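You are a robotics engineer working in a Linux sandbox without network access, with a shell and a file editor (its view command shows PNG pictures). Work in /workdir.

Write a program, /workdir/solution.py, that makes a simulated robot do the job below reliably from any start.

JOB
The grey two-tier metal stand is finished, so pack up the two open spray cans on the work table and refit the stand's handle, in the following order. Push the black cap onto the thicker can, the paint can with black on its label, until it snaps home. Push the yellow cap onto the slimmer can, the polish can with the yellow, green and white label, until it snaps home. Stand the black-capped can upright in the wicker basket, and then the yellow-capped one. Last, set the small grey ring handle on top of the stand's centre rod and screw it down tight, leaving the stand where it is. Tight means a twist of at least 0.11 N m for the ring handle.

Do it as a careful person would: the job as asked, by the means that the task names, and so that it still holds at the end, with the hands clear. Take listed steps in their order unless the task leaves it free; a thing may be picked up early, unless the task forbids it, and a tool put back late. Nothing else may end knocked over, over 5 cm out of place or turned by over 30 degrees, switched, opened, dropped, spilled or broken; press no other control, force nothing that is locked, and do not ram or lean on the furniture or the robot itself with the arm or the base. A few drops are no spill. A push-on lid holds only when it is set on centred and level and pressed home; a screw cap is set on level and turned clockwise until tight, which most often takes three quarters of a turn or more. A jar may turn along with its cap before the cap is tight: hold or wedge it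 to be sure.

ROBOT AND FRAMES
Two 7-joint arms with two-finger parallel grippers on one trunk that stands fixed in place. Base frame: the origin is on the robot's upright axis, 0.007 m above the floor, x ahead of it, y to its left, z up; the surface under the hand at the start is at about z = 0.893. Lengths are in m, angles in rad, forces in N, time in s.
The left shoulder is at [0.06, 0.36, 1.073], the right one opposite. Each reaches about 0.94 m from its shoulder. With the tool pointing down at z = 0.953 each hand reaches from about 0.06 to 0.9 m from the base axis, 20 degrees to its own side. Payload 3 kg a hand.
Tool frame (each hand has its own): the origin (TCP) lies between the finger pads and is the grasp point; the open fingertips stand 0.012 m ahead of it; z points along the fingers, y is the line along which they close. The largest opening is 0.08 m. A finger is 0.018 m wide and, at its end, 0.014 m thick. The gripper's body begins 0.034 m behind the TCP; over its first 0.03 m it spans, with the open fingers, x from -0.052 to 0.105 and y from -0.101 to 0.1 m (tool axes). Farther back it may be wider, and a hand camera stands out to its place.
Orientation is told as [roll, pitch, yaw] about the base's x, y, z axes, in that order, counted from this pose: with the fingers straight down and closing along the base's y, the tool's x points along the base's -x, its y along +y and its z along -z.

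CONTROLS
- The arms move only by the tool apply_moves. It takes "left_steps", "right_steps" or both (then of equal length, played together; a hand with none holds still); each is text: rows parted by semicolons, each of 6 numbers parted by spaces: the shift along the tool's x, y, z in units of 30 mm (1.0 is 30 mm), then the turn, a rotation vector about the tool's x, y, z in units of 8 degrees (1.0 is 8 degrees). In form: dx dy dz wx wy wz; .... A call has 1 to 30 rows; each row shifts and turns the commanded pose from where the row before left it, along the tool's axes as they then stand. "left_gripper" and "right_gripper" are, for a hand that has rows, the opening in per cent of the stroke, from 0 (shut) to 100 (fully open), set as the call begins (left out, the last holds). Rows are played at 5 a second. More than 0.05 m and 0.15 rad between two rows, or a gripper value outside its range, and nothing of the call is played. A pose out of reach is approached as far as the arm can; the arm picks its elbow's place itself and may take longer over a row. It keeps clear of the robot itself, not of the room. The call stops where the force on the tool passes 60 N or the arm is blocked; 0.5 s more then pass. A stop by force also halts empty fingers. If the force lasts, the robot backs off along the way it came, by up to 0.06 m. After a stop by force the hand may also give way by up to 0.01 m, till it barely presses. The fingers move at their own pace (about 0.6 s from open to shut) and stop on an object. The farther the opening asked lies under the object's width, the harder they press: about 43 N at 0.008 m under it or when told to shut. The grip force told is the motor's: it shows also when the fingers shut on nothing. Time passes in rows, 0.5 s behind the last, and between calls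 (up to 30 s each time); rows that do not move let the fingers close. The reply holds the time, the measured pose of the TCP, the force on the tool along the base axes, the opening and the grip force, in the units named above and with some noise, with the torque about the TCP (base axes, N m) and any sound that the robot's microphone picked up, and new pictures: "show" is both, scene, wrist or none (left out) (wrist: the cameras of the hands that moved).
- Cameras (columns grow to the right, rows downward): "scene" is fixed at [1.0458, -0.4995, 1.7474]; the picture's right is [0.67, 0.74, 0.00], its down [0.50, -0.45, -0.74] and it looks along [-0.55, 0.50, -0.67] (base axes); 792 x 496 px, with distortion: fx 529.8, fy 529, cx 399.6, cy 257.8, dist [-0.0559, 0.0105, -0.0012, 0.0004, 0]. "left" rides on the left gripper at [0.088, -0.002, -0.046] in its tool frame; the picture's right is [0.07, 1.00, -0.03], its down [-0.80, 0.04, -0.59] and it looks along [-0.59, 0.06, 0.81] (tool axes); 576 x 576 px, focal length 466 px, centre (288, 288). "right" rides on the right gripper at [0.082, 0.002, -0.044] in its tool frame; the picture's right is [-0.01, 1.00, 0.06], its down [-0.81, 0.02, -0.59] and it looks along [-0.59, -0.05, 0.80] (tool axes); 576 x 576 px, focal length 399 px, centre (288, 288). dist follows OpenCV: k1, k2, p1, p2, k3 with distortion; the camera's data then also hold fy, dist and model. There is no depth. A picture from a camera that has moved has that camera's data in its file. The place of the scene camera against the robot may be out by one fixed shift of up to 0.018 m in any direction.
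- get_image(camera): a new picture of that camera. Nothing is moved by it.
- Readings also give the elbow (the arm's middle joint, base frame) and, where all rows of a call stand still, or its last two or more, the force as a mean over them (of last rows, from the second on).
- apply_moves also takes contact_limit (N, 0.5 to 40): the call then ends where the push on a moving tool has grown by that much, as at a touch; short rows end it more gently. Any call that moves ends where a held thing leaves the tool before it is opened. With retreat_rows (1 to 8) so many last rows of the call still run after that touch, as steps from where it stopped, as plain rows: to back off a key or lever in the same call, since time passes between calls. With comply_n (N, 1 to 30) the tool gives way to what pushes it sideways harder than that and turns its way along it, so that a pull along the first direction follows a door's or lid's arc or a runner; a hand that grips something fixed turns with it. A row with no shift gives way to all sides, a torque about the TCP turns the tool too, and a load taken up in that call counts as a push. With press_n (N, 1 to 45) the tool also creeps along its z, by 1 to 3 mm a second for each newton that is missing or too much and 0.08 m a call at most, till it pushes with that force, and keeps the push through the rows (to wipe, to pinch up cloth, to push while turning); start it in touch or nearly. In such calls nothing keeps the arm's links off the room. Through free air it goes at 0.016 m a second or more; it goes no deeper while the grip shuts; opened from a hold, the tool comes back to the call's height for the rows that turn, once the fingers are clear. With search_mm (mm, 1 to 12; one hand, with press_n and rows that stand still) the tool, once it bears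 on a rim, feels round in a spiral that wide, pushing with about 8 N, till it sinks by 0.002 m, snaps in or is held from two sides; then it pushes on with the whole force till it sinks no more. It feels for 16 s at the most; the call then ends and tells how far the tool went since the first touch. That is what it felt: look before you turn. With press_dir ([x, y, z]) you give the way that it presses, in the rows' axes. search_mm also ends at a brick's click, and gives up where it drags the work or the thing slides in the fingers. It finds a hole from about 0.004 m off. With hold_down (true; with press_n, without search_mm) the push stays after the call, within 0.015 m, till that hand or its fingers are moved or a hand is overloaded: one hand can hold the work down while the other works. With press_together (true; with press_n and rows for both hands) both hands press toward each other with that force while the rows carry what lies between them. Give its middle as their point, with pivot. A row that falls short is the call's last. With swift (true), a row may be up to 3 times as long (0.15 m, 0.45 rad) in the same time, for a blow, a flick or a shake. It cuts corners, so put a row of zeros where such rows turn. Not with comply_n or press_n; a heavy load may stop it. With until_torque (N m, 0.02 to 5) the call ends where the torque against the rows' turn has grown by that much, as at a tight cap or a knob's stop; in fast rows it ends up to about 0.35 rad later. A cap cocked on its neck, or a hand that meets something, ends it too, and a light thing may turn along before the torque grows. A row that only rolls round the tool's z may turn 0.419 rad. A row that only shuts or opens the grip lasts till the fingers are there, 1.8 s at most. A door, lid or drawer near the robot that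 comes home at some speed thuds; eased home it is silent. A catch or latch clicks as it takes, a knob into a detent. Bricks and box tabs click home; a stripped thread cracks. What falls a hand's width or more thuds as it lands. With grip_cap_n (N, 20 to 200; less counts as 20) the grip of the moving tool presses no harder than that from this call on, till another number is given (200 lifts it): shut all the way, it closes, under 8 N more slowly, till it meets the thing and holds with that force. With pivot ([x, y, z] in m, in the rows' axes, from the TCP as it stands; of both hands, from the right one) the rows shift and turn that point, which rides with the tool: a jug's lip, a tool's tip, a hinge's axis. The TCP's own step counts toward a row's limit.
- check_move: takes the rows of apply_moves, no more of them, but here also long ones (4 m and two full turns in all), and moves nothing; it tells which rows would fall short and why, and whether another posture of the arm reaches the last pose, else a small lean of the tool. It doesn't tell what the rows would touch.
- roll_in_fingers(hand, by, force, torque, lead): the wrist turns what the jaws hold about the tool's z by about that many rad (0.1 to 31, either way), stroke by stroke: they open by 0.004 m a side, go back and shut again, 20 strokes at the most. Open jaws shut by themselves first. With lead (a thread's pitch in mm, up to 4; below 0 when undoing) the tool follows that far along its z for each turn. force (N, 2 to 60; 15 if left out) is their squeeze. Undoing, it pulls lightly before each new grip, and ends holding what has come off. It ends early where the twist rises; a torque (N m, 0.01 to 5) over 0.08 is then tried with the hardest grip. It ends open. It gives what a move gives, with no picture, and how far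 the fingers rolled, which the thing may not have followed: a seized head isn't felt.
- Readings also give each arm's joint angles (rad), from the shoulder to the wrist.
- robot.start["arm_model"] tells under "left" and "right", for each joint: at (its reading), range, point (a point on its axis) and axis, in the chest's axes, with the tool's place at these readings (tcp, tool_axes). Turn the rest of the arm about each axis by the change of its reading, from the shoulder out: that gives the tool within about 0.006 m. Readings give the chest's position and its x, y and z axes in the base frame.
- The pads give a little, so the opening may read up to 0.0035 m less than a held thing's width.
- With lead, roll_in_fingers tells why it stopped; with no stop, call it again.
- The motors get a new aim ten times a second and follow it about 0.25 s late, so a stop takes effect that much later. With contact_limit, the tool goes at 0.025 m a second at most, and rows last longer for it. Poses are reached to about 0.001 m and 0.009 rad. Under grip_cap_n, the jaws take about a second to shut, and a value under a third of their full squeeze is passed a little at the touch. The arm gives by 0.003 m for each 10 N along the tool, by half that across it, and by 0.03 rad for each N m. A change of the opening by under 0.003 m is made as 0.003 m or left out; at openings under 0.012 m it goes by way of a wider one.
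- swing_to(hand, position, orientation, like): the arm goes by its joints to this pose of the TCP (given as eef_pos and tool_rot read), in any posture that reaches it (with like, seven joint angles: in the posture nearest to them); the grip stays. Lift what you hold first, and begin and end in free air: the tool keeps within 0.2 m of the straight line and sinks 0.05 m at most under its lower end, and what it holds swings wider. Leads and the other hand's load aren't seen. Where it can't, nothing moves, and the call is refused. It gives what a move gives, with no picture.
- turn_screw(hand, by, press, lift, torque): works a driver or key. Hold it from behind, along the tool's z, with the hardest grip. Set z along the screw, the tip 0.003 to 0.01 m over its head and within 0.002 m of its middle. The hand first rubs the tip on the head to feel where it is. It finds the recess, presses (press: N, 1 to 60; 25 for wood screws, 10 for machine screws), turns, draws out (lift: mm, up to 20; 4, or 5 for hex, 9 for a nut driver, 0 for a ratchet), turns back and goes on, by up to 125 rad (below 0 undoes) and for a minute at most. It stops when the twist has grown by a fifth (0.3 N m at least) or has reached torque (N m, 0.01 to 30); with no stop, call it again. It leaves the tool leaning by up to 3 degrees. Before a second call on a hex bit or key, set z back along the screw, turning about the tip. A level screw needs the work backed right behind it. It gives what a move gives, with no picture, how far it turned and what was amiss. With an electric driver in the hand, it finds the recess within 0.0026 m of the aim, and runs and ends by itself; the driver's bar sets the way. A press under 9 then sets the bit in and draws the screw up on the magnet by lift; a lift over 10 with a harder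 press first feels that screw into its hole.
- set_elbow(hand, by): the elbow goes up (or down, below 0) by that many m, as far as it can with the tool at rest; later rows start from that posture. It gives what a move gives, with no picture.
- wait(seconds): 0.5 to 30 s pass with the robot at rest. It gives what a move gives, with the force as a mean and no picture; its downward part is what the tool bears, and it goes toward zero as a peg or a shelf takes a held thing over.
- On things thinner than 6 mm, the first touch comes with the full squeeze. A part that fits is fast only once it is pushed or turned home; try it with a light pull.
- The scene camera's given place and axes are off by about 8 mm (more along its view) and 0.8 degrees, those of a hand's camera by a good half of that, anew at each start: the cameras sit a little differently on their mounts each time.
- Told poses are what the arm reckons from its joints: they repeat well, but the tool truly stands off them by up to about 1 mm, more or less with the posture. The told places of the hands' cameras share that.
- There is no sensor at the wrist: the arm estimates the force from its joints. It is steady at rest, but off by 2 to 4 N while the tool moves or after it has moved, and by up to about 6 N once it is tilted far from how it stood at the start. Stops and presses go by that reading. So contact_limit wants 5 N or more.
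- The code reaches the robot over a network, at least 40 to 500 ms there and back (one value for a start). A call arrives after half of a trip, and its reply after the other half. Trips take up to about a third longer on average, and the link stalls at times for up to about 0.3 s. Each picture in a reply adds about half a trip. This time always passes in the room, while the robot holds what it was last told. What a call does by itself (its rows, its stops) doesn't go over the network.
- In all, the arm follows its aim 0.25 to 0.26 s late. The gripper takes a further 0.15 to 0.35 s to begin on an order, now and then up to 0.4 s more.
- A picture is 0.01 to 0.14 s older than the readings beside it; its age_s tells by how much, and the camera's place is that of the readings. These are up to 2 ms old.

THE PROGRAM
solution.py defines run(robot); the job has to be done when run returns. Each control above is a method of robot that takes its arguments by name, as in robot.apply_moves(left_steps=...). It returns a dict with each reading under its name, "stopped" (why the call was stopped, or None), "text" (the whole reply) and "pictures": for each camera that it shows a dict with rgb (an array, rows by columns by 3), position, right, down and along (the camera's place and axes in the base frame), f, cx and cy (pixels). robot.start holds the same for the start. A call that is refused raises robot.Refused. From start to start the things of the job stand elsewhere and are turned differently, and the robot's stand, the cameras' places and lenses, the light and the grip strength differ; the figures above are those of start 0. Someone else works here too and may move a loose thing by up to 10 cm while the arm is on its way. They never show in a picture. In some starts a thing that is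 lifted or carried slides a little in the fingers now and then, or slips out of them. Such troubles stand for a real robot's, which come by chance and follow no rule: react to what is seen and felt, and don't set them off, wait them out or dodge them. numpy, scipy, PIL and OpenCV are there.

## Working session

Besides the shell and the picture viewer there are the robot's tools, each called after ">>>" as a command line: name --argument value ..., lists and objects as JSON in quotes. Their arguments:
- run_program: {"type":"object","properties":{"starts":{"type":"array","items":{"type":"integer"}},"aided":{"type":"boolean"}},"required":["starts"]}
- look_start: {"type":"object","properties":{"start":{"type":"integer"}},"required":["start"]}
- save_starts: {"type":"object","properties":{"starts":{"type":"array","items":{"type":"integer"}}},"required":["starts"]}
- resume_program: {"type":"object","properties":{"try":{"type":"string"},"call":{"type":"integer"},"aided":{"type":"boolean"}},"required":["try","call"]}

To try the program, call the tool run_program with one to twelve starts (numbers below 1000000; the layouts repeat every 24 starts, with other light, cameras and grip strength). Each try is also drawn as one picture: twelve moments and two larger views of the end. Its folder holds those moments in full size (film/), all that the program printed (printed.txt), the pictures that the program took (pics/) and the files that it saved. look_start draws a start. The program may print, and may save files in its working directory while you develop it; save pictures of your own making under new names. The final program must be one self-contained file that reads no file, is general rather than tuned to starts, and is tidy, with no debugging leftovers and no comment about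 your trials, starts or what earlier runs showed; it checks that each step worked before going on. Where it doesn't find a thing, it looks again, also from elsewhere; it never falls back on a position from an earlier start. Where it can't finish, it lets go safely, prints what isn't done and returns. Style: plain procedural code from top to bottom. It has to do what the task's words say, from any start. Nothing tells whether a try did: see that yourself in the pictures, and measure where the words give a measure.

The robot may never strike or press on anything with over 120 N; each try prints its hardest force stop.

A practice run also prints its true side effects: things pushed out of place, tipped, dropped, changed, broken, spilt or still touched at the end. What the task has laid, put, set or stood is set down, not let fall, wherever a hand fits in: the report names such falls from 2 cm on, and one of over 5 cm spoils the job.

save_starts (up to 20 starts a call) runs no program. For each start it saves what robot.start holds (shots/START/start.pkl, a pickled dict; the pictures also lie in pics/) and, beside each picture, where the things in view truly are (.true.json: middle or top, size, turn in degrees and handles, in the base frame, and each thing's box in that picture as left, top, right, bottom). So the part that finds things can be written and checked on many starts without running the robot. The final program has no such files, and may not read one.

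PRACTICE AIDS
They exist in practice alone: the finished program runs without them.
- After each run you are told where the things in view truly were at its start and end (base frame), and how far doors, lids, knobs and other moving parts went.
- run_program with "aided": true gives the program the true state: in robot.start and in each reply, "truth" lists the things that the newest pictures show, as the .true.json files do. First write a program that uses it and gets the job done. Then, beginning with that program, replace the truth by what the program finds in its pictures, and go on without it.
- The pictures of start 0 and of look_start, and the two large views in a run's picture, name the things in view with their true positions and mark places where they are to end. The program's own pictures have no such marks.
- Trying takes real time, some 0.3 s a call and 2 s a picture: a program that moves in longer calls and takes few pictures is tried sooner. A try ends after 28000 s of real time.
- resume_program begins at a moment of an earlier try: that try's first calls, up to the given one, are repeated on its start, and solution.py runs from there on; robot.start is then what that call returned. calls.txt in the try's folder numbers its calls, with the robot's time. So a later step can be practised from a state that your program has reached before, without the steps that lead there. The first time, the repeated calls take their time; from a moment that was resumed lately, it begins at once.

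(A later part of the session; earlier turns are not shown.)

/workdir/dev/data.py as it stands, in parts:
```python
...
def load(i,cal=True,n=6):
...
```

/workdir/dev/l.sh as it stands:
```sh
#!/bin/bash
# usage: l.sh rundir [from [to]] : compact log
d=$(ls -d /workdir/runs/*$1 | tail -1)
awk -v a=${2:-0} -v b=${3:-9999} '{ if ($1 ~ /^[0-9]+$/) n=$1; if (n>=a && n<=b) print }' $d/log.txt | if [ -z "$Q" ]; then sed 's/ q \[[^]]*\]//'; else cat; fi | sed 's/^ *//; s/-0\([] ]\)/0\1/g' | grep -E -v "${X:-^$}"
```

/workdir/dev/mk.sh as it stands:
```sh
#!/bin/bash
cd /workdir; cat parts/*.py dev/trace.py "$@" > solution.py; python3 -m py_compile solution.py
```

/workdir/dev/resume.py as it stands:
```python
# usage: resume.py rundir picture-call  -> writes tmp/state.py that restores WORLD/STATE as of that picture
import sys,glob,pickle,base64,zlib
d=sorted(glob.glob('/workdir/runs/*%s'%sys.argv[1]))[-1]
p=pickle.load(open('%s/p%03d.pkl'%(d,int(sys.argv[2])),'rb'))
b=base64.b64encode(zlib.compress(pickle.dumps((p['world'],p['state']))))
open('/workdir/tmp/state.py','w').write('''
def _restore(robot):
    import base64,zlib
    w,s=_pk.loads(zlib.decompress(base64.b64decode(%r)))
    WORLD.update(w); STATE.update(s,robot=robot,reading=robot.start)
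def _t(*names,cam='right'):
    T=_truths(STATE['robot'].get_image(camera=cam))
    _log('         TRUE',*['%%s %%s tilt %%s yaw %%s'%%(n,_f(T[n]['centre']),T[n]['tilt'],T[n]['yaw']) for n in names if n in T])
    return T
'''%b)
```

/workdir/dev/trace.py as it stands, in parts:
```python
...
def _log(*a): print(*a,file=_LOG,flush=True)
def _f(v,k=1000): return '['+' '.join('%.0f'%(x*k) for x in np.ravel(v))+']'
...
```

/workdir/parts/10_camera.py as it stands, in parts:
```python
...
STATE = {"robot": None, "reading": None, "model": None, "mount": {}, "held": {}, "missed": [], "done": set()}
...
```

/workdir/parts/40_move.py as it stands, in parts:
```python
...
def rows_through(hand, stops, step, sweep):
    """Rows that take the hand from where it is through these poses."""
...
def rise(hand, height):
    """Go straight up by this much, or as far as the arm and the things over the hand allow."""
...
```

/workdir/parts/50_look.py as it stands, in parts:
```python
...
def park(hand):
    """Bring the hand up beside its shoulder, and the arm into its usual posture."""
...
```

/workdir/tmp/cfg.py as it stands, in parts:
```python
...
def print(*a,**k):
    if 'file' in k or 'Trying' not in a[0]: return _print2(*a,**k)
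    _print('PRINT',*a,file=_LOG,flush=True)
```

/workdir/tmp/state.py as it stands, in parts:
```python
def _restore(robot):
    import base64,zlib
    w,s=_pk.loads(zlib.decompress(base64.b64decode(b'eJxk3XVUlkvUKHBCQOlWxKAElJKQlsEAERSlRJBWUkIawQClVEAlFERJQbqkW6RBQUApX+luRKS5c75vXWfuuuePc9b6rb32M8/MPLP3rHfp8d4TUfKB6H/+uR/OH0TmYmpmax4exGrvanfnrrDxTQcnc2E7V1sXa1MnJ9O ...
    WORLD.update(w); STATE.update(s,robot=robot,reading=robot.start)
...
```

```bash
cd /workdir && cat parts/50_look.py parts/70_cans.py
```

```text
# ---------------------------------------------------------------- looking

# Poses high above the table from which the two cameras see all of it: x, y, height, lean ahead, spin.
SURVEY = {"left": [(0.36, 0.4, 0.52, -0.1, 0.0), (0.5, 0.44, 0.52, 0.0, -1.2), (0.66, 0.32, 0.49, 0.7, -3.0),
                   (0.6, 0.12, 0.48, 0.3, -0.8), (0.42, 0.05, 0.48, 0.0, 0.9)],
          "right": [(0.4, -0.1, 0.48, 0.0, 0.7), (0.6, -0.55, 0.5, 0.35, 1.5), (0.64, -0.36, 0.48, 0.75, 2.9),
                    (0.4, -0.52, 0.52, -0.1, 0.0), (0.46, -0.26, 0.5, -0.15, -0.8)]}


def high_pose(x, y, height, lean, spin):
    return np.array([x, y, WORLD["table"] + height]), oriented([0, -lean, 0], spin)


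def park(hand):
    """Bring the hand up beside its shoulder, and the arm into its usual posture."""
    rest = high_pose(0.34, 1.15 * shoulder(hand)[1], 0.5, 0.0, 0.0)
    if np.linalg.norm(pose(hand)[0] - rest[0]) > 0.02:
        travel(hand, [[rest]])
    if np.abs(read(hand, "joint angles")[[2, 4]]).max() > 0.3:
        act("swing_to", hand=hand, position=read(hand, "eef_pos").tolist(),
            orientation=read(hand, "tool_rot").tolist(), like=[0, -0.3, 0, 1.6, 0, 1.9, 0])


def look(*hands):
    """Views from these hands as they stand, at rest."""
    pictures = play({hand: still(1) for hand in hands}, show="wrist")["pictures"]
    return [make_view(hand, pictures[hand]) for hand in hands]


def unhidden(view, thing):
    """The view without the pixels where its own hand's load or the other arm hides a thing."""
    view = dict(view, open=view["open"].copy())
    if view["hand"] in STATE["held"] and view["hand"] != holder(thing["name"]):
        load = held_thing(view["hand"])
        points = whole_outline(load, view)[0]
        cover(view, to_base(load, points + 0.002 * unit(points - points.mean(axis=0))))
    for *middle, radius in arm_balls(other_hand(view["hand"])):
        away, depth = np.linalg.norm(middle - view["position"]), (middle - view["position"]) @ view["axes"][:, 2]
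        if away < np.linalg.norm(middle_of(thing) - view["position"]) and depth > 0.5 * away:
            centre = project(view, np.array(middle)).astype(int).tolist()
            cv2.circle(view["open"], centre, int(view["f"] * (radius + 0.003) / depth), 0.0, -1)
    return view


def hidden_share(hand, eye, targets):
    """The share of these points that the other arm or a thing hides from eye."""
    lines = eye + (targets - eye) * np.linspace(0.1, 1 - 0.05 / np.linalg.norm(targets[0] - eye), 25)[:, None, None]
    balls = arm_balls(other_hand(hand))
    gaps = [distance_to(thing, lines) for thing in all_but()]
    gaps.append((np.linalg.norm(lines[:, :, None] - balls[:, :3], axis=-1) - balls[:, 3]).min(axis=2))
    return np.mean(np.min(gaps, axis=(0, 1)) < 0.005)


def point_camera(hand, target, eyes, tall=0.0):
    """Bring the camera to the handiest of these places from which it sees a target of this height."""
    rolls, targets = np.arange(0.1, 6.3, np.pi / 6), target + np.outer(np.linspace(-0.5, 0.5, 7), UP * tall)
    poses = [tool_for(STATE["mount"][hand], {"position": eye, "axes": frame(target - eye, heading(roll))})
             for eye in eyes for roll in rolls]
    gaps, spares = margins(hand, poses, loaded_hand(hand), all_but())
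    costs = np.repeat([3 * hidden_share(hand, eye, targets) + 2 * np.linalg.norm(eye - target) for eye in eyes], 12)
    costs += effort(hand, poses) + [np.linalg.norm(at[0] - pose(hand)[0]) for at in poses]
    travel(hand, [[poses[k]] for k in np.argsort(costs) if gaps[k] > 0.04 and spares[k] > 0.005])


def watch(hand, target, distances, slopes):
    """Both hands' views, after bringing the other hand's camera to see target from the side if it can."""
    towards = bearing(shoulder(other_hand(hand)) - target)
    eyes = [target + away * unit(heading(towards + angle) + slope * UP)
            for angle in (-0.7, -0.35, 0.0, 0.35, 0.7) for away in distances for slope in slopes]
    with contextlib.suppress(RuntimeError):
        point_camera(other_hand(hand), target, eyes, 0.2)
    return look(*HANDS)


def survey():
    """Views of the whole table from both hands."""
    views = []
    for stops in zip(SURVEY["left"], SURVEY["right"]):
        rows = {hand: rows_through(hand, [high_pose(*stop)], 0.04, 0.14) + still(1) for hand, stop in zip(HANDS, stops)}
        reply = play(rows, show="wrist")
        if reply["stopped"]:
            raise RuntimeError("the look round the table was stopped: %s" % reply["stopped"])
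        views += [make_view(hand, reply["pictures"][hand]) for hand in HANDS]
    return views


def remember(thing):
    thing = WORLD["things"][thing["name"]] = dict(thing, cost=0.0)
    WORLD["lost"].pop(thing["name"], None)
    return thing


def lose(name):
    WORLD["lost"][name] = WORLD["things"].pop(name)


def candidates(name, views, area):
    """Where the views seem to show a thing. A can or cap may also have fallen over, above all one that is lost."""
    sized = [thing for thing in [*WORLD["lost"].values(), *all_but()] if thing["name"].split()[0] == name.split()[0]]
    scale = sized[0]["scale"] if sized else 1.0 if name == "stand" else None
    found = find_standing(name, views, area, scale)
    if "colour" in SHAPES[name] and not (found and found[0]["merit"] > (0.85 if WORLD["lost"] else 0.55)):
        thing = make_thing(name, np.zeros(3), scale=scale if sized else 1.0)
        found += find_fallen(thing, views, area) + (find_leaning(thing, views, area) if "capped" in name else [])
    return found


def seek(name, views, area=WORK_AREA):
    """Look for a thing in these views, and remember it if it is there."""
    found = [find_basket(views)] if name == "basket" else candidates(name, views, area)
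    cap = name.replace("capped can", "cap")
    if cap != name and cap not in STATE["done"]:
        found += candidates(name.replace("capped ", ""), views, area)
    found = [thing for thing in found if thing and thing["merit"] > 0.55]
    if not found:
        return
    best = max(found, key=lambda thing: thing["merit"])
    remember(right_way_round(best, views))
    if best["name"] != name:
        WORLD["lost"][cap] = dict(WORLD["lost"].pop(name), name=cap)
        raise RuntimeError("the %s has come off its can" % cap)


def first_look():
    """Measure the table and the cameras, and find the things of the job and the paint tin."""
    views = look(*HANDS) + survey()
    if not calibrate(views):
        raise RuntimeError("the table's height could not be measured")
    for view in views[-2:]:
        STATE["mount"][view["hand"]] = in_frame({key: view[key] for key in ("position", "axes")}, pose(view["hand"]))
    names = ("basket", "stand", "tin", "yellow can", "black can", "yellow cap", "black cap", "ring")
    for name in names:
        seek(name, views)
    for name in names:
        if name != "tin":
            known(name)
    STATE["done"].add("look")


def refit(thing, views):
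    """The thing fitted anew near its known pose, or None if the views don't show it there."""
    reaches = (0.003, 0.002, 0.002, 0.0015) if thing["name"] == "ring" else (0.005, 0.004, 0.003, 0.002)
    fitted = fit_outline(thing, [unhidden(view, thing) for view in views], SLIDE + SPIN, reaches)
    fitted["merit"] = backing(fitted, 1)
    return fitted if fitted["merit"] > (0.6 if thing["name"] == "stand" else 0.4) else None


def confirm(name, views):
    """See that a thing is where it is thought to be, or give up the step."""
    thing = refit(known(name), views)
    if not thing:
        lose(name)
        raise RuntimeError("the %s is not where it should be" % name)
    if remember(right_way_round(thing, views))["axes"][:, 2] @ thing["axes"][:, 2] < 0:
        raise RuntimeError("the %s lies the other way round" % name)
    return known(name)


def look_round(middle):
    """Views of a place on the table from high up on several sides, by the nearer of the free hands."""
    hand = min(HANDS, key=lambda side: np.linalg.norm(shoulder(side) - middle) + 9 * (side in STATE["held"]))
    for side in HANDS:
        if side not in STATE["held"] and pose(side)[0][2] < WORLD["table"] + 0.3:
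            rise(side, WORLD["table"] + 0.33 - pose(side)[0][2])
    if other_hand(hand) not in STATE["held"]:
        park(other_hand(hand))
    towards, views = bearing(shoulder(hand) - middle), []
    for sideways in (-0.2, 0.0, 0.2):
        eyes = [middle + heading(towards) * nearer + heading(towards + np.pi / 2) * sideways + UP * height
                for nearer in (0.2, 0.3, 0.42) for height in (0.44, 0.5)]
        with contextlib.suppress(RuntimeError):
            point_camera(hand, middle + UP * 0.05, eyes)
            views += look(hand)
    return views


def known(name):
    """A thing's pose; if that isn't known, it is searched for, first where it was last and then all over."""
    places = [(0.62, -0.15), (0.62, 0.2), (0.85, 0.0), (0.85, -0.35), (0.6, -0.55), (0.7, 0.4)]
    if name in WORLD["lost"]:
        last = WORLD["lost"][name]["position"][:2]
        places = [last] + sorted(places, key=lambda place: np.linalg.norm(place - last))
    for place in places:
        if name in WORLD["things"]:
            break
        middle = np.append(place, WORLD["table"])
        views = look_round(middle)
        if views:
            seek(name, views, around(middle, 0.28))
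    if name not in WORLD["things"]:
        raise LookupError("the %s was not found" % name)
    return WORLD["things"][name]


def measure_basket():
    """Look down into the basket from over its corners, which shows how it leans; gives these views."""
    basket = known("basket")
    middle, views = to_base(basket, UP * 0.12), []
    park("left")
    for corner in ((1, 1), (1, -1), (-1, -1), (-1, 1)):
        offset = basket["axes"] @ np.append(np.multiply(corner, 0.1), 0)
        inward = heading(bearing(shoulder("right") - middle))
        eyes = [middle + offset + UP * height + inward * nearer for height in (0.34, 0.4) for nearer in (0.03, 0.08)]
        point_camera("right", middle, eyes)
        views += look("right")
    basket = fit_basket(basket, views, ()) if "fresh" in basket else None
    if not basket or basket["merit"] < 0.75:
        basket = find_basket(views)
    if not basket or np.linalg.norm(to_base(basket, UP * 0.12) - middle) > 0.15:
        lose("basket")
        raise RuntimeError("the basket is not where it should be")
    remember(dict(basket, fresh=True))
    return views


# ---------------------------------------------------------------- the cans

def seated_cap(colour):
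    """The cap as it sits on its can."""
    can = known(colour + " can")
    rise_to_seat = SHAPES[colour + " capped can"]["height"] - SHAPES[colour + " cap"]["height"]
    return dict(make_thing(colour + " cap", to_base(can, UP * rise_to_seat), can["axes"], can["scale"]), hover=0.07)


def capping_plans(colour):
    """Plans to bring the cap over its can; one that lies on its side is turned upright on the way."""
    cap = known(colour + " cap")
    tilts = (0, 15, 30, -30, -45, -60) if posture(cap) else (-105, -90, -75, -60, -45, 45, 60, 75, 90, 105)
    return grip_plans(axis_grips(cap, tilts, 0.45), spun(cap), spun(seated_cap(colour)), met=(colour + " can",))


def packing_plans(can, gone=()):
    return grip_plans(side_grips(can), spun(can), basket_places(can), ("right",), gone)


def handy_plans(colour):
    """The plans for capping, provided that the capped can will then be easy to bring into the basket."""
    plans, can = capping_plans(colour), dict(known(colour + " can"), name=colour + " capped can")
    gone = (colour + " can", "black cap", "yellow cap", "black capped can")
    return plans if cheap(plans, 2.2) and (floor_rise(can["position"]) or cheap(packing_plans(can, gone), 3.8)) else []


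def fetch_cap(colour):
    """Take the cap, first bringing its can or something in the way to a better place if need be; gives the hand."""
    turn_up(colour + " can")
    turn_up(colour + " cap", 0)
    plans = make_room(lambda: handy_plans(colour), colour + " can")
    return take(colour + " cap", plans or make_room(lambda: capping_plans(colour), colour + " cap"))


def set_cap_on(colour):
    """Set the cap loosely on its can."""
    hand = holder(colour + " cap") or fetch_cap(colour)
    hover(hand, spun(seated_cap(colour)), colour + " can")
    views = watch(hand, seated_cap(colour)["position"], (0.3, 0.38, 0.46, 0.56), (0.3, 0.6))
    measure_load(hand, views[HANDS.index(other_hand(hand))])
    confirm(colour + " can", views)
    at = tool_for(STATE["held"][hand], spun_like(seated_cap(colour), held_thing(hand)))
    go(hand, shifted(at, UP * 0.04), step=0.01)
    if not touch_down(hand, at, 0.007):
        rise(hand, 0.06)
        raise RuntimeError("the %s cap did not go onto its can" % colour)
    del STATE["held"][hand]
    let_go(hand)
    remember(dict(WORLD["things"].pop(colour + " can"), name=colour + " capped can"))
    confirm(colour + " capped can", look(hand))


def press(hand, force, rows, **options):
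    return play({hand: rows}, press_n=force, press_dir=(-UP @ pose(hand)[1]).tolist(), **options)


def fingertip_grips(can):
    """How a capped can lies under shut fingers whose lowest edge rests on the middle of its cap."""
    alone, grips = make_thing(can["name"], np.zeros(3), scale=can["scale"]), []
    for tilt in np.radians((0, 15, 30, -30, -45, -60)):
        axes = oriented([0, -tilt, 0], 0.0)
        tip = np.array([0.007 * np.sign(tilt), 0, 0.012])
        grips.append(dict(in_frame(alone, (UP * size_of(can, "height") - axes @ tip, axes)), opening=0.0))
    return grips


def snap_cap(colour):
    """Push on the cap with shut fingers till it snaps home."""
    turn_up(colour + " capped can")
    can = known(colour + " capped can")
    plans = [(cost + np.linalg.norm(pose(hand)[0] - at[0]), hand, at) for hand in HANDS for grip in fingertip_grips(can)
             for cost, at, _ in ways_to_hold(hand, grip, spun(can), all_but(can["name"]))[:3]]
    if not plans:
        raise RuntimeError("no hand can get at the %s cap" % colour)
    plans.sort(key=lambda plan: plan[0])
    hand = plans[0][1]
    ways = [at for _, side, at in plans if side == hand]
    if margins(hand, ways[:1], hand_balls(0.0), [])[0][0] < 0.06:
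        park(other_hand(hand))
    set_fingers(hand, 0.0)
    at = ways[travel(hand, [[shifted(at, UP * 0.02), at] for at in ways])]
    touched = touch_down(hand, at, 0.01)
    for force in (25, 45):
        if touched and colour + " cap" not in STATE["done"]:
            press(hand, force, still(10))
    if touched and colour + " cap" not in STATE["done"]:
        move(hand, shifted(pose(hand), -UP * 0.002), step=0.0005)
    move(hand, shifted(pose(hand), UP * 0.045), step=0.005)
    set_fingers(hand, WIDE_OPEN)
    if colour + " cap" not in STATE["done"]:
        lose(can["name"])
        raise RuntimeError("the %s cap did not snap home" % colour)


def cap_can(colour):
    if not any(colour + " capped can" in WORLD[kind] for kind in ("things", "lost")):
        set_cap_on(colour)
    if colour + " cap" not in STATE["done"]:
        snap_cap(colour)


def basket_places(can):
    """How a can may be set on the basket's floor, if need be leaning a little to keep the wrist off the rim.

    A basket that is propped on something rocks least with its load at its lower end and toward its higher side.
    """
    basket, radius, places = known("basket"), size_of(can, "radius"), []
    free, slope = BASKET_CORE * basket["scale"][:2] - radius, basket["axes"][2, :2]
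    shares = [share for share in (-0.85, -0.6, -0.3, 0.3, 0.6, 0.85)
              if "yellow" in can["name"] or (abs(share) > 0.5 and share * slope[0] < 0.025)]
    for along, across in itertools.product(shares, (-0.7, -0.35, 0.0, 0.35, 0.7)):
        foot = basket["position"] + basket["axes"] @ np.append(free * [along, across], 0.008)
        cost = 0.2 * abs(across) + slope @ [5 * along, -10 * across]
        if all(distance_to(thing, foot + UP * 0.05) > radius + 0.03 for thing in all_but("basket", can["name"])):
            places += [dict(way, position=foot + UP * lean * radius, axes=way["axes"] @ turn([0, -lean, 0]),
                            cost=cost + 7 * lean, hover=0.1)
                       for way in spun(dict(can, axes=basket["axes"]), 24) for lean in (0.0, 0.05, 0.1)]
    return [place for place in places if place["axes"][2, 2] > np.cos(0.16)]


def set_in_basket(colour):
    name, hand = colour + " capped can", "right"
    if not known("basket").get("fresh"):
        measure_basket()
    known("basket")["fresh"] = False
    take(name, make_room(lambda: packing_plans(known(name)), name, 4.8))
    goal = from_frame(STATE["held"][hand], hover(hand, basket_places(STATE["held"][hand])))
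    if colour + " cap" not in STATE["done"]:
        raise RuntimeError("the %s cap has come loose" % colour)
    can = measure_load(hand, watch(hand, middle_of(held_thing(hand)), (0.42, 0.5, 0.58, 0.66), (0.4, 0.7))[0])
    touched = touch_down(hand, tool_for(STATE["held"][hand], spun_like(goal, can)), 0.015)
    if touched and held_thing(hand)["position"][2] > goal["position"][2] + 0.015:
        measure_load(hand, look("left")[0])
    if not touched or held_thing(hand)["position"][2] > goal["position"][2] + 0.015:
        rise(hand, 0.1)
        raise RuntimeError("the %s did not come to stand on the basket's floor" % name)
    let_go(hand)
    remember(dict(goal, axes=known("basket")["axes"]))
    rise(hand, 0.12)


def stands_in_basket(can):
    return floor_rise(can["position"]) and can["axes"][2, 2] > 0.97


def check_basket():
    """See which cans stand upright in the basket."""
    views = measure_basket()
    for colour in ("black", "yellow"):
        name = colour + " capped can"
        STATE["done"].discard(colour + " can")
        if name in WORLD["things"] and floor_rise(known(name)["position"]):
            lose(name)
            seek(name, views, around(WORLD["lost"][name]["position"], 0.12))
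            if stands_in_basket(known(name)):
                STATE["done"].add(colour + " can")


def pack_can(colour):
    name = colour + " capped can"
    turn_up(name)
    if not stands_in_basket(known(name)):
        set_in_basket(colour)
    check_basket()
    if colour + " can" not in STATE["done"]:
        raise RuntimeError("the %s does not stand in the basket" % name)
```

```bash
cd /workdir && grep -n "PRINT" runs/037_start97/log.txt | head -8; Q=1 dev/l.sh 037_start97 | awk '/no free way/{c++} c<2' | tail -45 | cut -c1-190; Q=1 dev/l.sh 037_start96 238 242 | cut -c1-150
```

```text
27:PRINT Trying again, since the black cap slipped out of the fingers.
144:PRINT Trying again, since the black capped can slipped out of the fingers.
167:PRINT Trying again, since the black capped can slipped out of the fingers.
202:PRINT Trying again, since the left hand finds no free way.
204:PRINT Trying again, since the left hand finds no free way.
206:PRINT Trying again, since the left hand finds no free way.
208:PRINT Trying again, since the left hand finds no free way.
210:PRINT Trying again, since the left hand finds no free way.
153 t345 go<take<take l [509 -79 1006] [1 1 -51] F [1 0 -1] Tz-0.05 w80.0 q [1 4 7 18 -3 11 1]
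154 t349 take<take<turn_up l [510 -78 936] [1 0 -51] F [0 0 -1] Tz0.06 w80.0 q [1 5 7 19 -4 9 2]
155 t350 set_fingers<take<take l [510 -78 936] [1 0 -51] F [0 0 -1] Tz0.07 w67.1 q [1 5 7 19 -4 9 2]
156 t352 go<take<take l [511 -77 950] [1 1 -51] F [0 -1 -4] Tz-0.01 w67.1 q [1 5 7 19 -4 10 2]
157 t353 raise_elbow<travel<hover l [511 -77 949] [1 1 -51] F [0 0 -3] Tz-0.11 w67.1 q [3 4 6 19 -3 9 1] left hand out of reach, approached as far as the arm can: row 1
159 t358 go<travel<hover l [524 -152 1033] [47 46 -104] F [1 -1 -2] Tz-0.10 w0.0 q [7 5 4 17 -14 13 -4] heard: thud STOP 23 (left hand): the held thing left the tool
160 t359 check_load<go<travel l [524 -152 1033] [47 46 -104] F [1 0 -1] Tz-0.19 w0.0 q [7 5 4 17 -14 13 -4]
161 t361 set_fingers<check_load<go l [524 -152 1033] [47 46 -104] F [1 0 -2] Tz-0.20 w79.6 q [7 5 4 17 -14 13 -4]
PRINT Trying again, since the black capped can slipped out of the fingers.
162 t364 rise<look_round<known l [524 -152 1234] [46 46 -104] F [1 -1 -1] Tz-0.08 w79.6 q [7 3 4 15 -12 14 -8]
164 t370 go<travel<park l [339 414 1402] [0 0 0] F [0 0 0] Tz-0.07 w79.6 q [2 -7 -2 18 -1 20 0]
166 t373 go<travel<point_camera r [349 -123 1296] [-3 -5 -21] F [1 0 0] Tz0.04 w80.0 q [0 -6 5 20 2 17 8]
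167 t374 look<look_round<known r [349 -123 1297] [-3 -5 -21] F [1 0 -1] Tz0.05 w80.0 q [0 -6 5 20 2 17 8]
168 t376 raise_elbow<travel<point_camera r [349 -123 1297] [-3 -5 -21] F [1 0 -2] Tz0.01 w80.0 q [5 -5 1 20 0 17 10] right hand out of reach, approached as far as the arm can: row 1
170 t378 go<travel<point_camera r [405 -253 1283] [4 3 12] F [-1 1 -1] Tz0.00 w80.0 q [6 -6 -2 21 -1 17 2]
171 t379 look<look_round<known r [405 -252 1283] [4 3 12] F [-1 1 0] Tz0.02 w80.0 q [6 -6 -2 21 -1 17 2]
173 t382 go<travel<point_camera r [414 -378 1298] [-3 -5 70] F [-1 1 -1] Tz-0.02 w80.0 q [8 -8 -5 21 -3 17 -9]
174 t383 look<look_round<known r [414 -378 1298] [-3 -5 70] F [-1 1 -1] Tz0.00 w80.0 q [8 -8 -5 21 -3 17 -9]
remember: black capped can [693 -310 936] m0.68 s1.025 err[-2.4 -2.0 -0.4] tilt 90.0/90 
take black capped can l c1.9 t31 r c2.1 t-14
175 t400 raise_elbow<travel<park r [414 -377 1299] [-3 -5 70] F [0 0 -2] Tz0.08 w80.0 q [3 -7 -3 21 -1 16 -11] right hand out of reach, approached as far as the arm can: row 1
177 t403 go<travel<park r [340 -414 1402] [0 0 0] F [0 1 0] Tz-0.07 w80.0 q [0 -6 -1 18 -1 20 -1]
178 t404 raise_elbow<travel<take l [339 414 1402] [0 0 0] F [0 0 0] Tz-0.03 w79.6 q [2 -7 -2 18 -1 20 0] left hand out of reach, approached as far as the arm can: row 1
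180 t409 go<travel<take l [696 -188 1014] [30 -8 -119] F [-1 0 0] Tz0.08 w79.6 q [7 8 0 13 0 5 -13]
181 t410 look<take<take l [697 -187 1014] [31 -8 -119] F [0 0 0] Tz0.04 w79.6 q [7 8 0 13 0 5 -13]
remember: black capped can [697 -311 936] m0.98 s1.025 err[-0.1 -2.0 -0.4] tilt 90.0/90 
182 t411 go<take<take l [706 -192 1002] [30 -9 -118] F [0 0 0] Tz-0.08 w79.6 q [7 8 0 12 0 6 -13]
183 t414 take<take<turn_up l [733 -217 942] [30 -8 -117] F [-1 -1 0] Tz0.16 w79.6 q [7 11 0 9 0 6 -13]
184 t416 set_fingers<take<take l [733 -217 942] [31 -9 -117] F [-1 -1 -1] Tz0.14 w66.7 q [7 11 0 9 0 6 -13]
185 t417 go<take<take l [733 -217 955] [30 -9 -117] F [-1 0 -4] Tz0.07 w66.7 q [7 11 0 9 0 6 -13]
187 t423 go<travel<hover l [548 -242 1024] [0 80 -160] F [2 -1 -5] Tz-0.11 w66.7 q [16 9 -7 13 -10 11 -11]
188 t424 touch_down<set_down<turn_up l [548 -242 1016] [2 80 -158] F [2 0 -4] Tz-0.05 w66.7 q [16 10 -7 13 -10 11 -11]
189 t426 touch_down<set_down<turn_up l [549 -243 1007] [2 80 -158] F [1 -1 0] Tz0.02 w66.7 q [16 10 -7 13 -10 11 -11] STOP 7 (left hand): touch
190 t427 check_load<touch_down<set_down l [549 -243 1007] [2 80 -158] F [1 -1 0] Tz0.03 w66.7 q [16 10 -7 13 -10 11 -11]
remember: black capped can [555 -241 906] m-1.00 s1.025 err[-177.7 -16.7 61.6] tilt 0.5/90 
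191 t429 set_fingers<let_go<set_down l [549 -243 1007] [0 80 -160] F [2 -2 0] Tz0.13 w80.0 q [16 10 -7 13 -10 11 -11]
192 t430 let_go<set_down<turn_up l [530 -249 1011] [0 80 -160] F [1 -1 -1] Tz-0.01 w80.0 q [16 10 -7 13 -10 11 -11]
193 t432 let_go<set_down<turn_up l [474 -269 1021] [0 80 -160] F [2 0 -2] Tz-0.02 w80.0 q [17 9 -7 13 -9 12 -11]
remember: black capped can [554 -240 902] m-1.00 s1.025 err[-178.1 -16.0 57.9] tilt 0.0/90 
194 t432 look<set_down<turn_up l [474 -270 1021] [0 80 -160] F [2 0 -2] Tz-0.01 w80.0 q [17 9 -7 13 -9 12 -11]
remember: black capped can [556 -242 902] m0.79 s1.025 err[-0.9 -1.3 -0.1] tilt 0.0/0 
195 t434 raise_elbow<travel<park l [474 -270 1021] [0 80 -160] F [2 0 -2] Tz-0.07 w80.0 q [15 8 -3 13 -12 14 -11] left hand out of reach, approached as far as the arm can: row 1
in_reach: NO [340 414 1402][0 0 -100][-100 0 0] 
PRINT Trying again, since the left hand finds no free way.
in_reach: NO [340 414 1402][0 0 -100][-100 0 0] 
238 t529 screw_ring<fit_ring l [562 425 1238] [0 0 73] F [0 -1 0] Tz-0.27 w79.9 q [-5 -2 3 18 1 15 11]
239 t531 touch_down<screw_ring<fit_ring l [563 425 1229] [0 0 73] F [-1 -1 0] Tz-0.12 w79.9 q [-5 -2 3 19 1 15 11] STOP 8 (left hand): touch
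240 t533 set_fingers<screw_ring<fit_ring l [562 425 1230] [0 0 73] F [-2 0 2] Tz-0.18 w54.8 q [-5 -2 3 19 1 15 11]
241 t535 press<screw_to<screw_ring l [559 425 1230] [-1 0 73] F [-12 1 41] Tz-0.12 w54.8 q [-5 -2 3 19 1 14 11]
242 t541 roll<screw_to<screw_ring l [563 422 1231] [-2 -1 -107] F [-15 -2 43] Tz-0.06 w54.8 q [-2 -1 1 18 0 15 -20]
```

```bash
cd /workdir && cat parts/25_room.py
```

```text
# ---------------------------------------------------------------- room and reach

LEVEL_TURN = 1.8


def other_hand(hand):
    return HANDS[hand == "left"]


def all_but(*names):
    return [thing for name, thing in WORLD["things"].items() if name not in names]


def near_edge():
    """The x from which on the table is surely there."""
    return np.percentile(WORLD["bare"][:, 0], 3)


def outside(one, other):
    """Distance to a box, from how far a point lies beyond two of its sides; below zero inside it."""
    return np.hypot(np.maximum(one, 0), np.maximum(other, 0)) + np.minimum(np.maximum(one, other), 0)


def distance_to(thing, points):
    """How far points lie outside a thing; below zero inside it."""
    x, y, z = np.moveaxis((points - thing["position"]) @ thing["axes"] / thing["scale"], -1, 0)
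    if thing["name"] == "basket":
        out, level = outside(np.abs(x) - BASKET_CORE[0], np.abs(y) - BASKET_CORE[1]), np.clip(z, 0.0, 0.123)
        return np.minimum(np.hypot(out - 0.013 - 0.16 * level, z - level) - 0.008, outside(out - 0.015, z - 0.008))
    out = np.hypot(x, y)
    return np.min([outside(out - radius, np.maximum(bottom - z, z - top))
                   for radius, bottom, top in np.array(SHAPES[thing["name"]]["solid"]) / 1000], axis=0)


def block(low, high, counts, radius=0.0):
    """Balls (x, y, z, radius) on a lattice from one corner to the other."""
    steps = [np.linspace(a, b, count) for a, b, count in zip(low, high, counts)]
    return np.stack(np.meshgrid(*steps, [radius]), axis=-1).reshape(-1, 4)


PALM = block((-0.021, -0.05, -0.034), (0.021, 0.05, -0.034), (7, 15, 1))
HAND_BODY = np.vstack([block((-0.016, -0.093, -0.085), (0.016, 0.093, -0.043), (3, 13, 3), 0.009),
                       [(-0.04, 0, -0.055, 0.02), (0.05, 0, -0.07, 0.018), (0.09, 0, -0.055, 0.023)],
                       block((0, -0.068, -0.12), (0, 0.068, -0.12), (1, 2, 1), 0.027),
                       block((0, 0, -0.245), (0, 0, -0.12), (1, 1, 6), 0.047)])


def hand_balls(opening):
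    """The hand and wrist as balls in the tool's frame."""
    inner = opening / 2
    finger = np.vstack([block((-0.009, inner, 0.0), (0.009, inner + 0.014, 0.012), (2, 2, 2)),
                        block((-0.01, inner, -0.03), (0.01, inner + 0.026, -0.015), (2, 3, 2))])
    return np.vstack([finger, finger * [1, -1, 1, 1], HAND_BODY])


def thing_balls(thing):
    """Points on a thing's outside, as balls without size."""
    rings = [heading(angle) * radius + UP * height
             for radius, bottom, top in np.array(SHAPES[thing["name"]]["solid"][:1]) / 1000
             for height in np.linspace(bottom, top, 2 + int((top - bottom) / 0.025))
             for angle in np.arange(0, 6.2, np.pi / 6)]
    return np.column_stack([to_base(thing, np.array(rings)), np.zeros(len(rings))])


def shoulder(hand):
    reading = STATE["reading"]
    return np.array(reading["chest position"]) + STATE["model"][hand]["point"][0] @ np.array(reading["chest axes"])


def lean_and_spin(hand, position, axes):
    """An orientation as a lean away from straight down and a spin about the upright that the wrist can take."""
    lean = unit(np.cross(-UP, axes[:, 2])) * np.arccos(np.clip(-axes[2, 2], -1, 1))
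    middle = bearing(position - 0.2 * axes[:, 2] - shoulder(hand)) + wrist_middle(hand)
    return lean, middle + wrap(bearing(-turn(-lean) @ axes[:, 0]) - middle)


def wrist_middle(hand):
    model = STATE["model"][hand]
    return np.sign(model["axis"][6, 2]) * model["range"][6].mean()


def oriented(lean, spin):
    return turn(lean) @ turn(UP * spin) @ DOWNWARD


def dot(a, b):
    return np.sum(a * b, axis=-1, keepdims=True)


def angle_about(axis, start, end):
    return np.arctan2(dot(np.cross(start, end), axis), dot(start, end))[..., 0]


def arm_shape(hand, poses, elbow_way=UP):
    """The arm with its elbow pointing this way, for each pose of the tool.

    Gives its links as balls, the twist, bend and spin of its wrist, and how far (m) it stays within its reach.
    The balls are larger where the wrist is nearly straight, since its place is less sure there.
    """
    upper, lower, start = 0.3266, 0.3928, shoulder(hand)
    positions, axes = map(np.array, zip(*poses))
    along = axes[..., 2]
    back = positions - 0.207 * along
    outward = unit((back - start) * [1, 1, 0])
    crank = usual = outward - (along - UP) * dot(outward, along) / (1.000001 - along[:, 2:])
    for _ in range(3):
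        wrist = back - 0.088 * crank
        span, line = np.linalg.norm(wrist - start, axis=1, keepdims=True), unit(wrist - start)
        over = unit(elbow_way - line * dot(line, elbow_way))
        dip = np.arccos(np.clip((span ** 2 + lower ** 2 - upper ** 2) / (2 * span * lower), -1, 1))
        forearm = line * np.cos(dip + 0.212) - over * np.sin(dip + 0.212)
        across = forearm - dot(forearm, along) * along
        crank = unit(across + usual * np.maximum(0.7 - np.sqrt(dot(across, across)), 0))
    elbow = wrist - lower * (line * np.cos(dip) - over * np.sin(dip))
    sideways, hinge = np.cross(over, line), np.cross(crank, along)
    twist, bend = angle_about(forearm, sideways, hinge), angle_about(hinge, forearm, along)
    spin = wrap(angle_about(-along, crank, -axes[..., 0]) - wrist_middle(hand))
    spare = np.min([0.718 - span[:, 0], span[:, 0] - 0.26, dot(wrist - start, outward)[:, 0] - 0.12,
                    (2.4 - abs(twist)) / 10, (1.6 - abs(bend - 1.3)) / 10, (2.7 - abs(spin)) / 10], axis=0)
    middles = [elbow - 0.05 * sideways, elbow + 0.05 * sideways, wrist + 0.04 * crank]
    middles += [wrist - np.sign(start[1]) * inward * hinge - behind * forearm for inward, behind in
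                ((0, 0), (0.045, 0), (0.088, 0), (0.078, 0.07), (0.058, 0.14), (0.01, 0.2), (0, 0.26), (0, 0.32))]
    radii = np.outer(0.058 + 0.12 * np.maximum(0.75 - bend, 0), np.ones(len(middles)))
    return np.dstack([np.stack(middles, axis=1), radii]), (twist, bend, spin), spare


def effort(hand, poses):
    """How awkward each pose is for the arm, how far the hand has to spin for it, and how like a missed one it is."""
    _, (twist, bend, spin), spare = arm_shape(hand, [*poses, pose(hand)])
    lean = np.arccos(np.clip([-axes[2, 2] for _, axes in poses], -1, 1))
    strain = 0.25 * abs(twist) + np.maximum(abs(bend - 1.6) - 0.7, 0) + 0.03 * spin ** 2
    missed = [sum(side == hand and np.linalg.norm(at[0] - position) < 0.1 and np.sum(at[1] * axes) > 2.75
                  for side, at in STATE["missed"]) for position, axes in poses]
    return 0.25 * lean + missed + (strain + 0.05 * abs(spin - spin[-1]) + 15 * np.maximum(0.035 - spare, 0))[:-1]


def placed(balls, poses):
    """Balls in the tool's frame as they lie in the base frame, for each pose of the tool."""
    positions, axes = map(np.array, zip(*poses))
    return np.dstack([positions[:, None] + balls[:, :3] @ axes.transpose(0, 2, 1),
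                      np.tile(balls[:, 3], (len(poses), 1))])


def wrist_place(hand):
    return arm_chain(hand, read(hand, "joint angles"))[0][5]


def arm_as_it_is(hand, poses):
    """The arm's balls for each pose of the tool, if the elbow goes on pointing as it does now."""
    return arm_shape(hand, poses, read(hand, "elbow") - 0.55 * shoulder(hand) - 0.45 * wrist_place(hand))[0]


def arm_balls(hand):
    """A hand and its arm as they stand, as balls in the base frame."""
    at = [pose(hand)]
    return np.hstack([placed(hand_balls(read(hand, "width")), at), arm_as_it_is(hand, at)])[0]


def margins(hand, poses, balls, things, other_arm=True):
    """For each pose of a hand, the gap between it and all around it, and its spare reach.

    balls are the hand and its load in the tool's frame. Fingertips and loads may come down to the table.
    The table beyond the stand is taken to be full of tall things.
    """
    arms, _, spare = arm_shape(hand, poses)
    both = np.hstack([placed(balls, poses), arms])
    points, radii = both[..., :3], both[..., 3]
    above = points[..., 2] - WORLD["table"]
    gaps = [np.where(radii > 0, above, 0.03 + 8 * above)] + [distance_to(thing, points) for thing in things]
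    if "stand" in WORLD["things"]:
        beyond = max(0.6, WORLD["things"]["stand"]["position"][1] + 0.16)
        gaps.append(np.maximum(np.maximum(beyond - points[..., 1], 0.3 - points[..., 0]), above - 0.55))
    gap = (np.min(gaps, axis=0) - radii).min(axis=1)
    if other_arm:
        few, arm = both[:, ::-2], arm_balls(other_hand(hand))[::-2]
        apart = np.linalg.norm(few[:, :, None, :3] - arm[:, :3], axis=-1) - few[:, :, None, 3] - arm[:, 3]
        gap = np.minimum(gap, apart.min(axis=(1, 2)) - 0.02)
    return gap, spare


def between(hand, start, end, step, sweep):
    """Poses on the straight way from start to end, with the end but not the start.

    Where the two differ mainly by a turn about the upright, the tool's lean turns along, so that a load stays level.
    """
    (lean, spin), (end_lean, end_spin) = lean_and_spin(hand, *start), lean_and_spin(hand, *end)
    along = UP * (end_spin - spin)
    along *= abs(end_spin - spin) < LEVEL_TURN and np.linalg.norm(end_lean - turn(along) @ lean) < 0.25
    change = turn(-along) @ end_lean - lean
    angle = np.linalg.norm(change) + abs(end_spin - spin)
    count = int(np.ceil(max(1.0, np.linalg.norm(end[0] - start[0]) / step, angle / sweep)))
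    return [(start[0] + k * (end[0] - start[0]),
             oriented(turn(k * along) @ (lean + k * change), spin + k * (end_spin - spin)))
            for k in np.arange(1, count + 1) / count]


def detours(start, end):
    """Pairs of places by which to go from start to end."""
    top = max(start[2], end[2])
    ways = [(start, end)] + [(start + UP * (level - start[2]), end + UP * (level - end[2]))
                             for level in top + np.arange(0, 0.42, 0.025)]
    chance = np.random.default_rng(0)
    for size in np.linspace(0.03, 0.22, 260):
        first, last = (place + size * (chance.normal(size=3) * [1, 1, 0] + UP * chance.uniform(0, 1.6))
                       for place in (start, end))
        ways.append([(first, last), (first, first), (last, last), (first, end + (first - end) * UP)][len(ways) % 4])
    return ways


def route_cost(hand, places, room, wanted):
    """Short, low and roomy ways are cheap. For a load it counts more to stay low and well over the table."""
    cost = np.linalg.norm(np.diff(places, axis=0) * [1, 1, 2], axis=1).sum() + 0.6 * (room < 0.02)
    if hand not in STATE["held"]:
        return cost + 30 * (wanted - room)
    overhang = min(places[0][0], places[-1][0], near_edge() + 0.12) - min(place[0] for place in places)
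    return cost + 7 * (wanted - room) + 10 * max(overhang, 0)


def route(hand, start, end, balls, wanted):
    """Poses that lead a hand from start to end, if it can be with the room that is wanted; None if there are none."""
    (first_gap, last_gap), spare = margins(hand, [start, end], balls, all_but())
    if last_gap < -0.003:
        return None
    ways = itertools.product(detours(start[0], end[0]), (wanted, 0.027, 0.012))
    for (first, last), room in sorted(ways, key=lambda way: route_cost(hand, [start[0], *way[0], end[0]], way[1], wanted)):
        stops = [start, (first, start[1]), (last, end[1]), end]
        for leg in (1, 0, 2):
            poses = between(hand, stops[leg], stops[leg + 1], 0.025, 0.25)
            gaps, spares = margins(hand, poses, balls, all_but())
            gone, left = (np.array([np.linalg.norm(at[0] - tip[0]) for at in poses]) for tip in (start, end))
            needed = np.minimum(room, np.minimum(first_gap + 5 * room * gone, last_gap + 5 * room * left) - 0.006)
            needed = np.maximum(needed, min(first_gap, last_gap, 0.006) - 0.001)
            if np.any(gaps < needed) or spares.min() < min(0.0, spare.min()) - 0.002:
                break
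        else:
            return stops[1:]
    return None
```

```bash
cd /workdir && python3 dev/resume.py 037_start97 194 && cat > tmp/x.py <<'E'
def run(robot):
    _restore(robot)
    global in_reach
    def in_reach(hand, stops):
        rows = rows_through(hand, stops, 0.3, 0.5)
        text = "; ".join(" ".join("%.5f" % value for value in row) for row in rows[:30])
        t=STATE["robot"].check_move(**{hand + "_steps": text})["text"]
        _log('CHECK',[_f(s[0])+_f(s[1][:,2],100) for s in stops],len(rows),t[:700])
        return "fall short" not in t
    try: park("left")
    except RuntimeError as e: _log(e)
    rise("left",0.12)
    try: park("left")
    except RuntimeError as e: _log(e)
    rise("left",0.2)
    try: park("left")
    except RuntimeError as e: _log(e)
E
dev/mk.sh tmp/state.py tmp/x.py; grep -E "^ *19[3-6] " runs/037_start97/calls.txt
```

```text
193 431.6 s apply_moves
194 432.4 s apply_moves
195 433.9 s set_elbow
196 434.1 s check_move
```

>>> resume_program --try "037_start97" --call 194 --aided true

```text
start 97: the program ran to its end; ended at 456 s after 10 calls; force stops 0; side effects: none; picture: runs/038_start97/film.png
truly, at the start (base frame, m): spray can middle [0.891, 0.033, 0.994], turned 164.0 degrees; furniture polish can middle [0.772, 0.085, 0.994], turned -106.0 degrees; wicker basket top [0.763, -0.52, 0.93], turned 76.0 degrees; two-tier stand middle [0.496, 0.433, 1.052], turned 179.0 degrees; ring handle middle [0.522, 0.234, 0.908], turned 139.0 degrees
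truly, at the end (base frame, m): spray can middle [0.557, -0.241, 0.994], turned -80.0 degrees; furniture polish can middle [0.771, 0.083, 0.994], turned -107.0 degrees; wicker basket top [0.764, -0.52, 0.93], turned 76.0 degrees; two-tier stand middle [0.496, 0.433, 1.052], turned 179.0 degrees; lid middle [0.557, -0.241, 1.079], turned 86.0 degrees
```

```bash
cd /workdir && cat runs/038_start97/log.txt | cut -c1-900; python3 -c "
import pickle,glob
s=pickle.load(open(glob.glob('shots/*/start.pkl')[0],'rb')); print(s['arm_model']['left']['range'])"
```

```text
  1 t434 raise_elbow<travel<park l [474 -269 1021] [-0 80 -160] F [2 0 -2] Tz-0.06 w80.0 q [15 8 -3 13 -12 14 -11] left hand out of reach, approached as far as the arm can: row 1
CHECK ['[385 -223 1046][93 33 -17]', '[385 -223 1046][0 0 -100]', '[340 414 1402][0 0 -100]'] 13 left hand would fall short: row 1, 2, 3 (row 1: the arm would meet the other arm; short by 0.022 m and 0.0 rad; another posture of the arm reaches the last pose)
the left hand finds no free way
  2 t437 rise l [474 -269 1140] [-1 80 -161] F [2 -1 -1] Tz-0.10 w80.0 q [15 7 -3 13 -12 14 -12]
CHECK ['[373 -116 1218][93 34 -17]', '[373 -116 1218][0 0 -100]', '[340 414 1402][0 0 -100]'] 12 every row is in reach
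  3 t443 go<travel<park l [372 -116 1218] [17 -10 -40] F [0 -0 0] Tz-0.04 w80.0 q [15 -0 -3 18 -4 14 5]
  4 t449 go<travel<park l [337 415 1399] [-1 -0 0] F [0 -1 -1] Tz-0.02 w80.0 q [12 -10 -5 17 -5 22 6]
  5 t452 park l [337 415 1399] [-1 -0 0] F [-1 -1 -1] Tz0.01 w80.0 q [-2 -6 0 18 0 20 -2]
  6 t454 rise l [337 415 1544] [-1 -0 0] F [-0 0 -0] Tz0.02 w80.0 q [-2 -2 0 9 0 25 -2]
CHECK ['[338 415 1544][0 -1 -100]', '[340 414 1402][0 0 -100]', '[340 414 1402][0 0 -100]'] 3 every row is in reach
  7 t456 go<travel<park l [339 414 1403] [-0 -0 0] F [0 0 -0] Tz0.07 w80.0 q [-2 -6 0 18 0 20 -2]
[[-2.86234, 2.86234], [-1.72788, 1.72788], [-2.86234, 2.86234], [0.10472, 3.03687], [-2.86234, 2.86234], [-0.57596, 3.12414], [-3.64774, 2.07694]]
```

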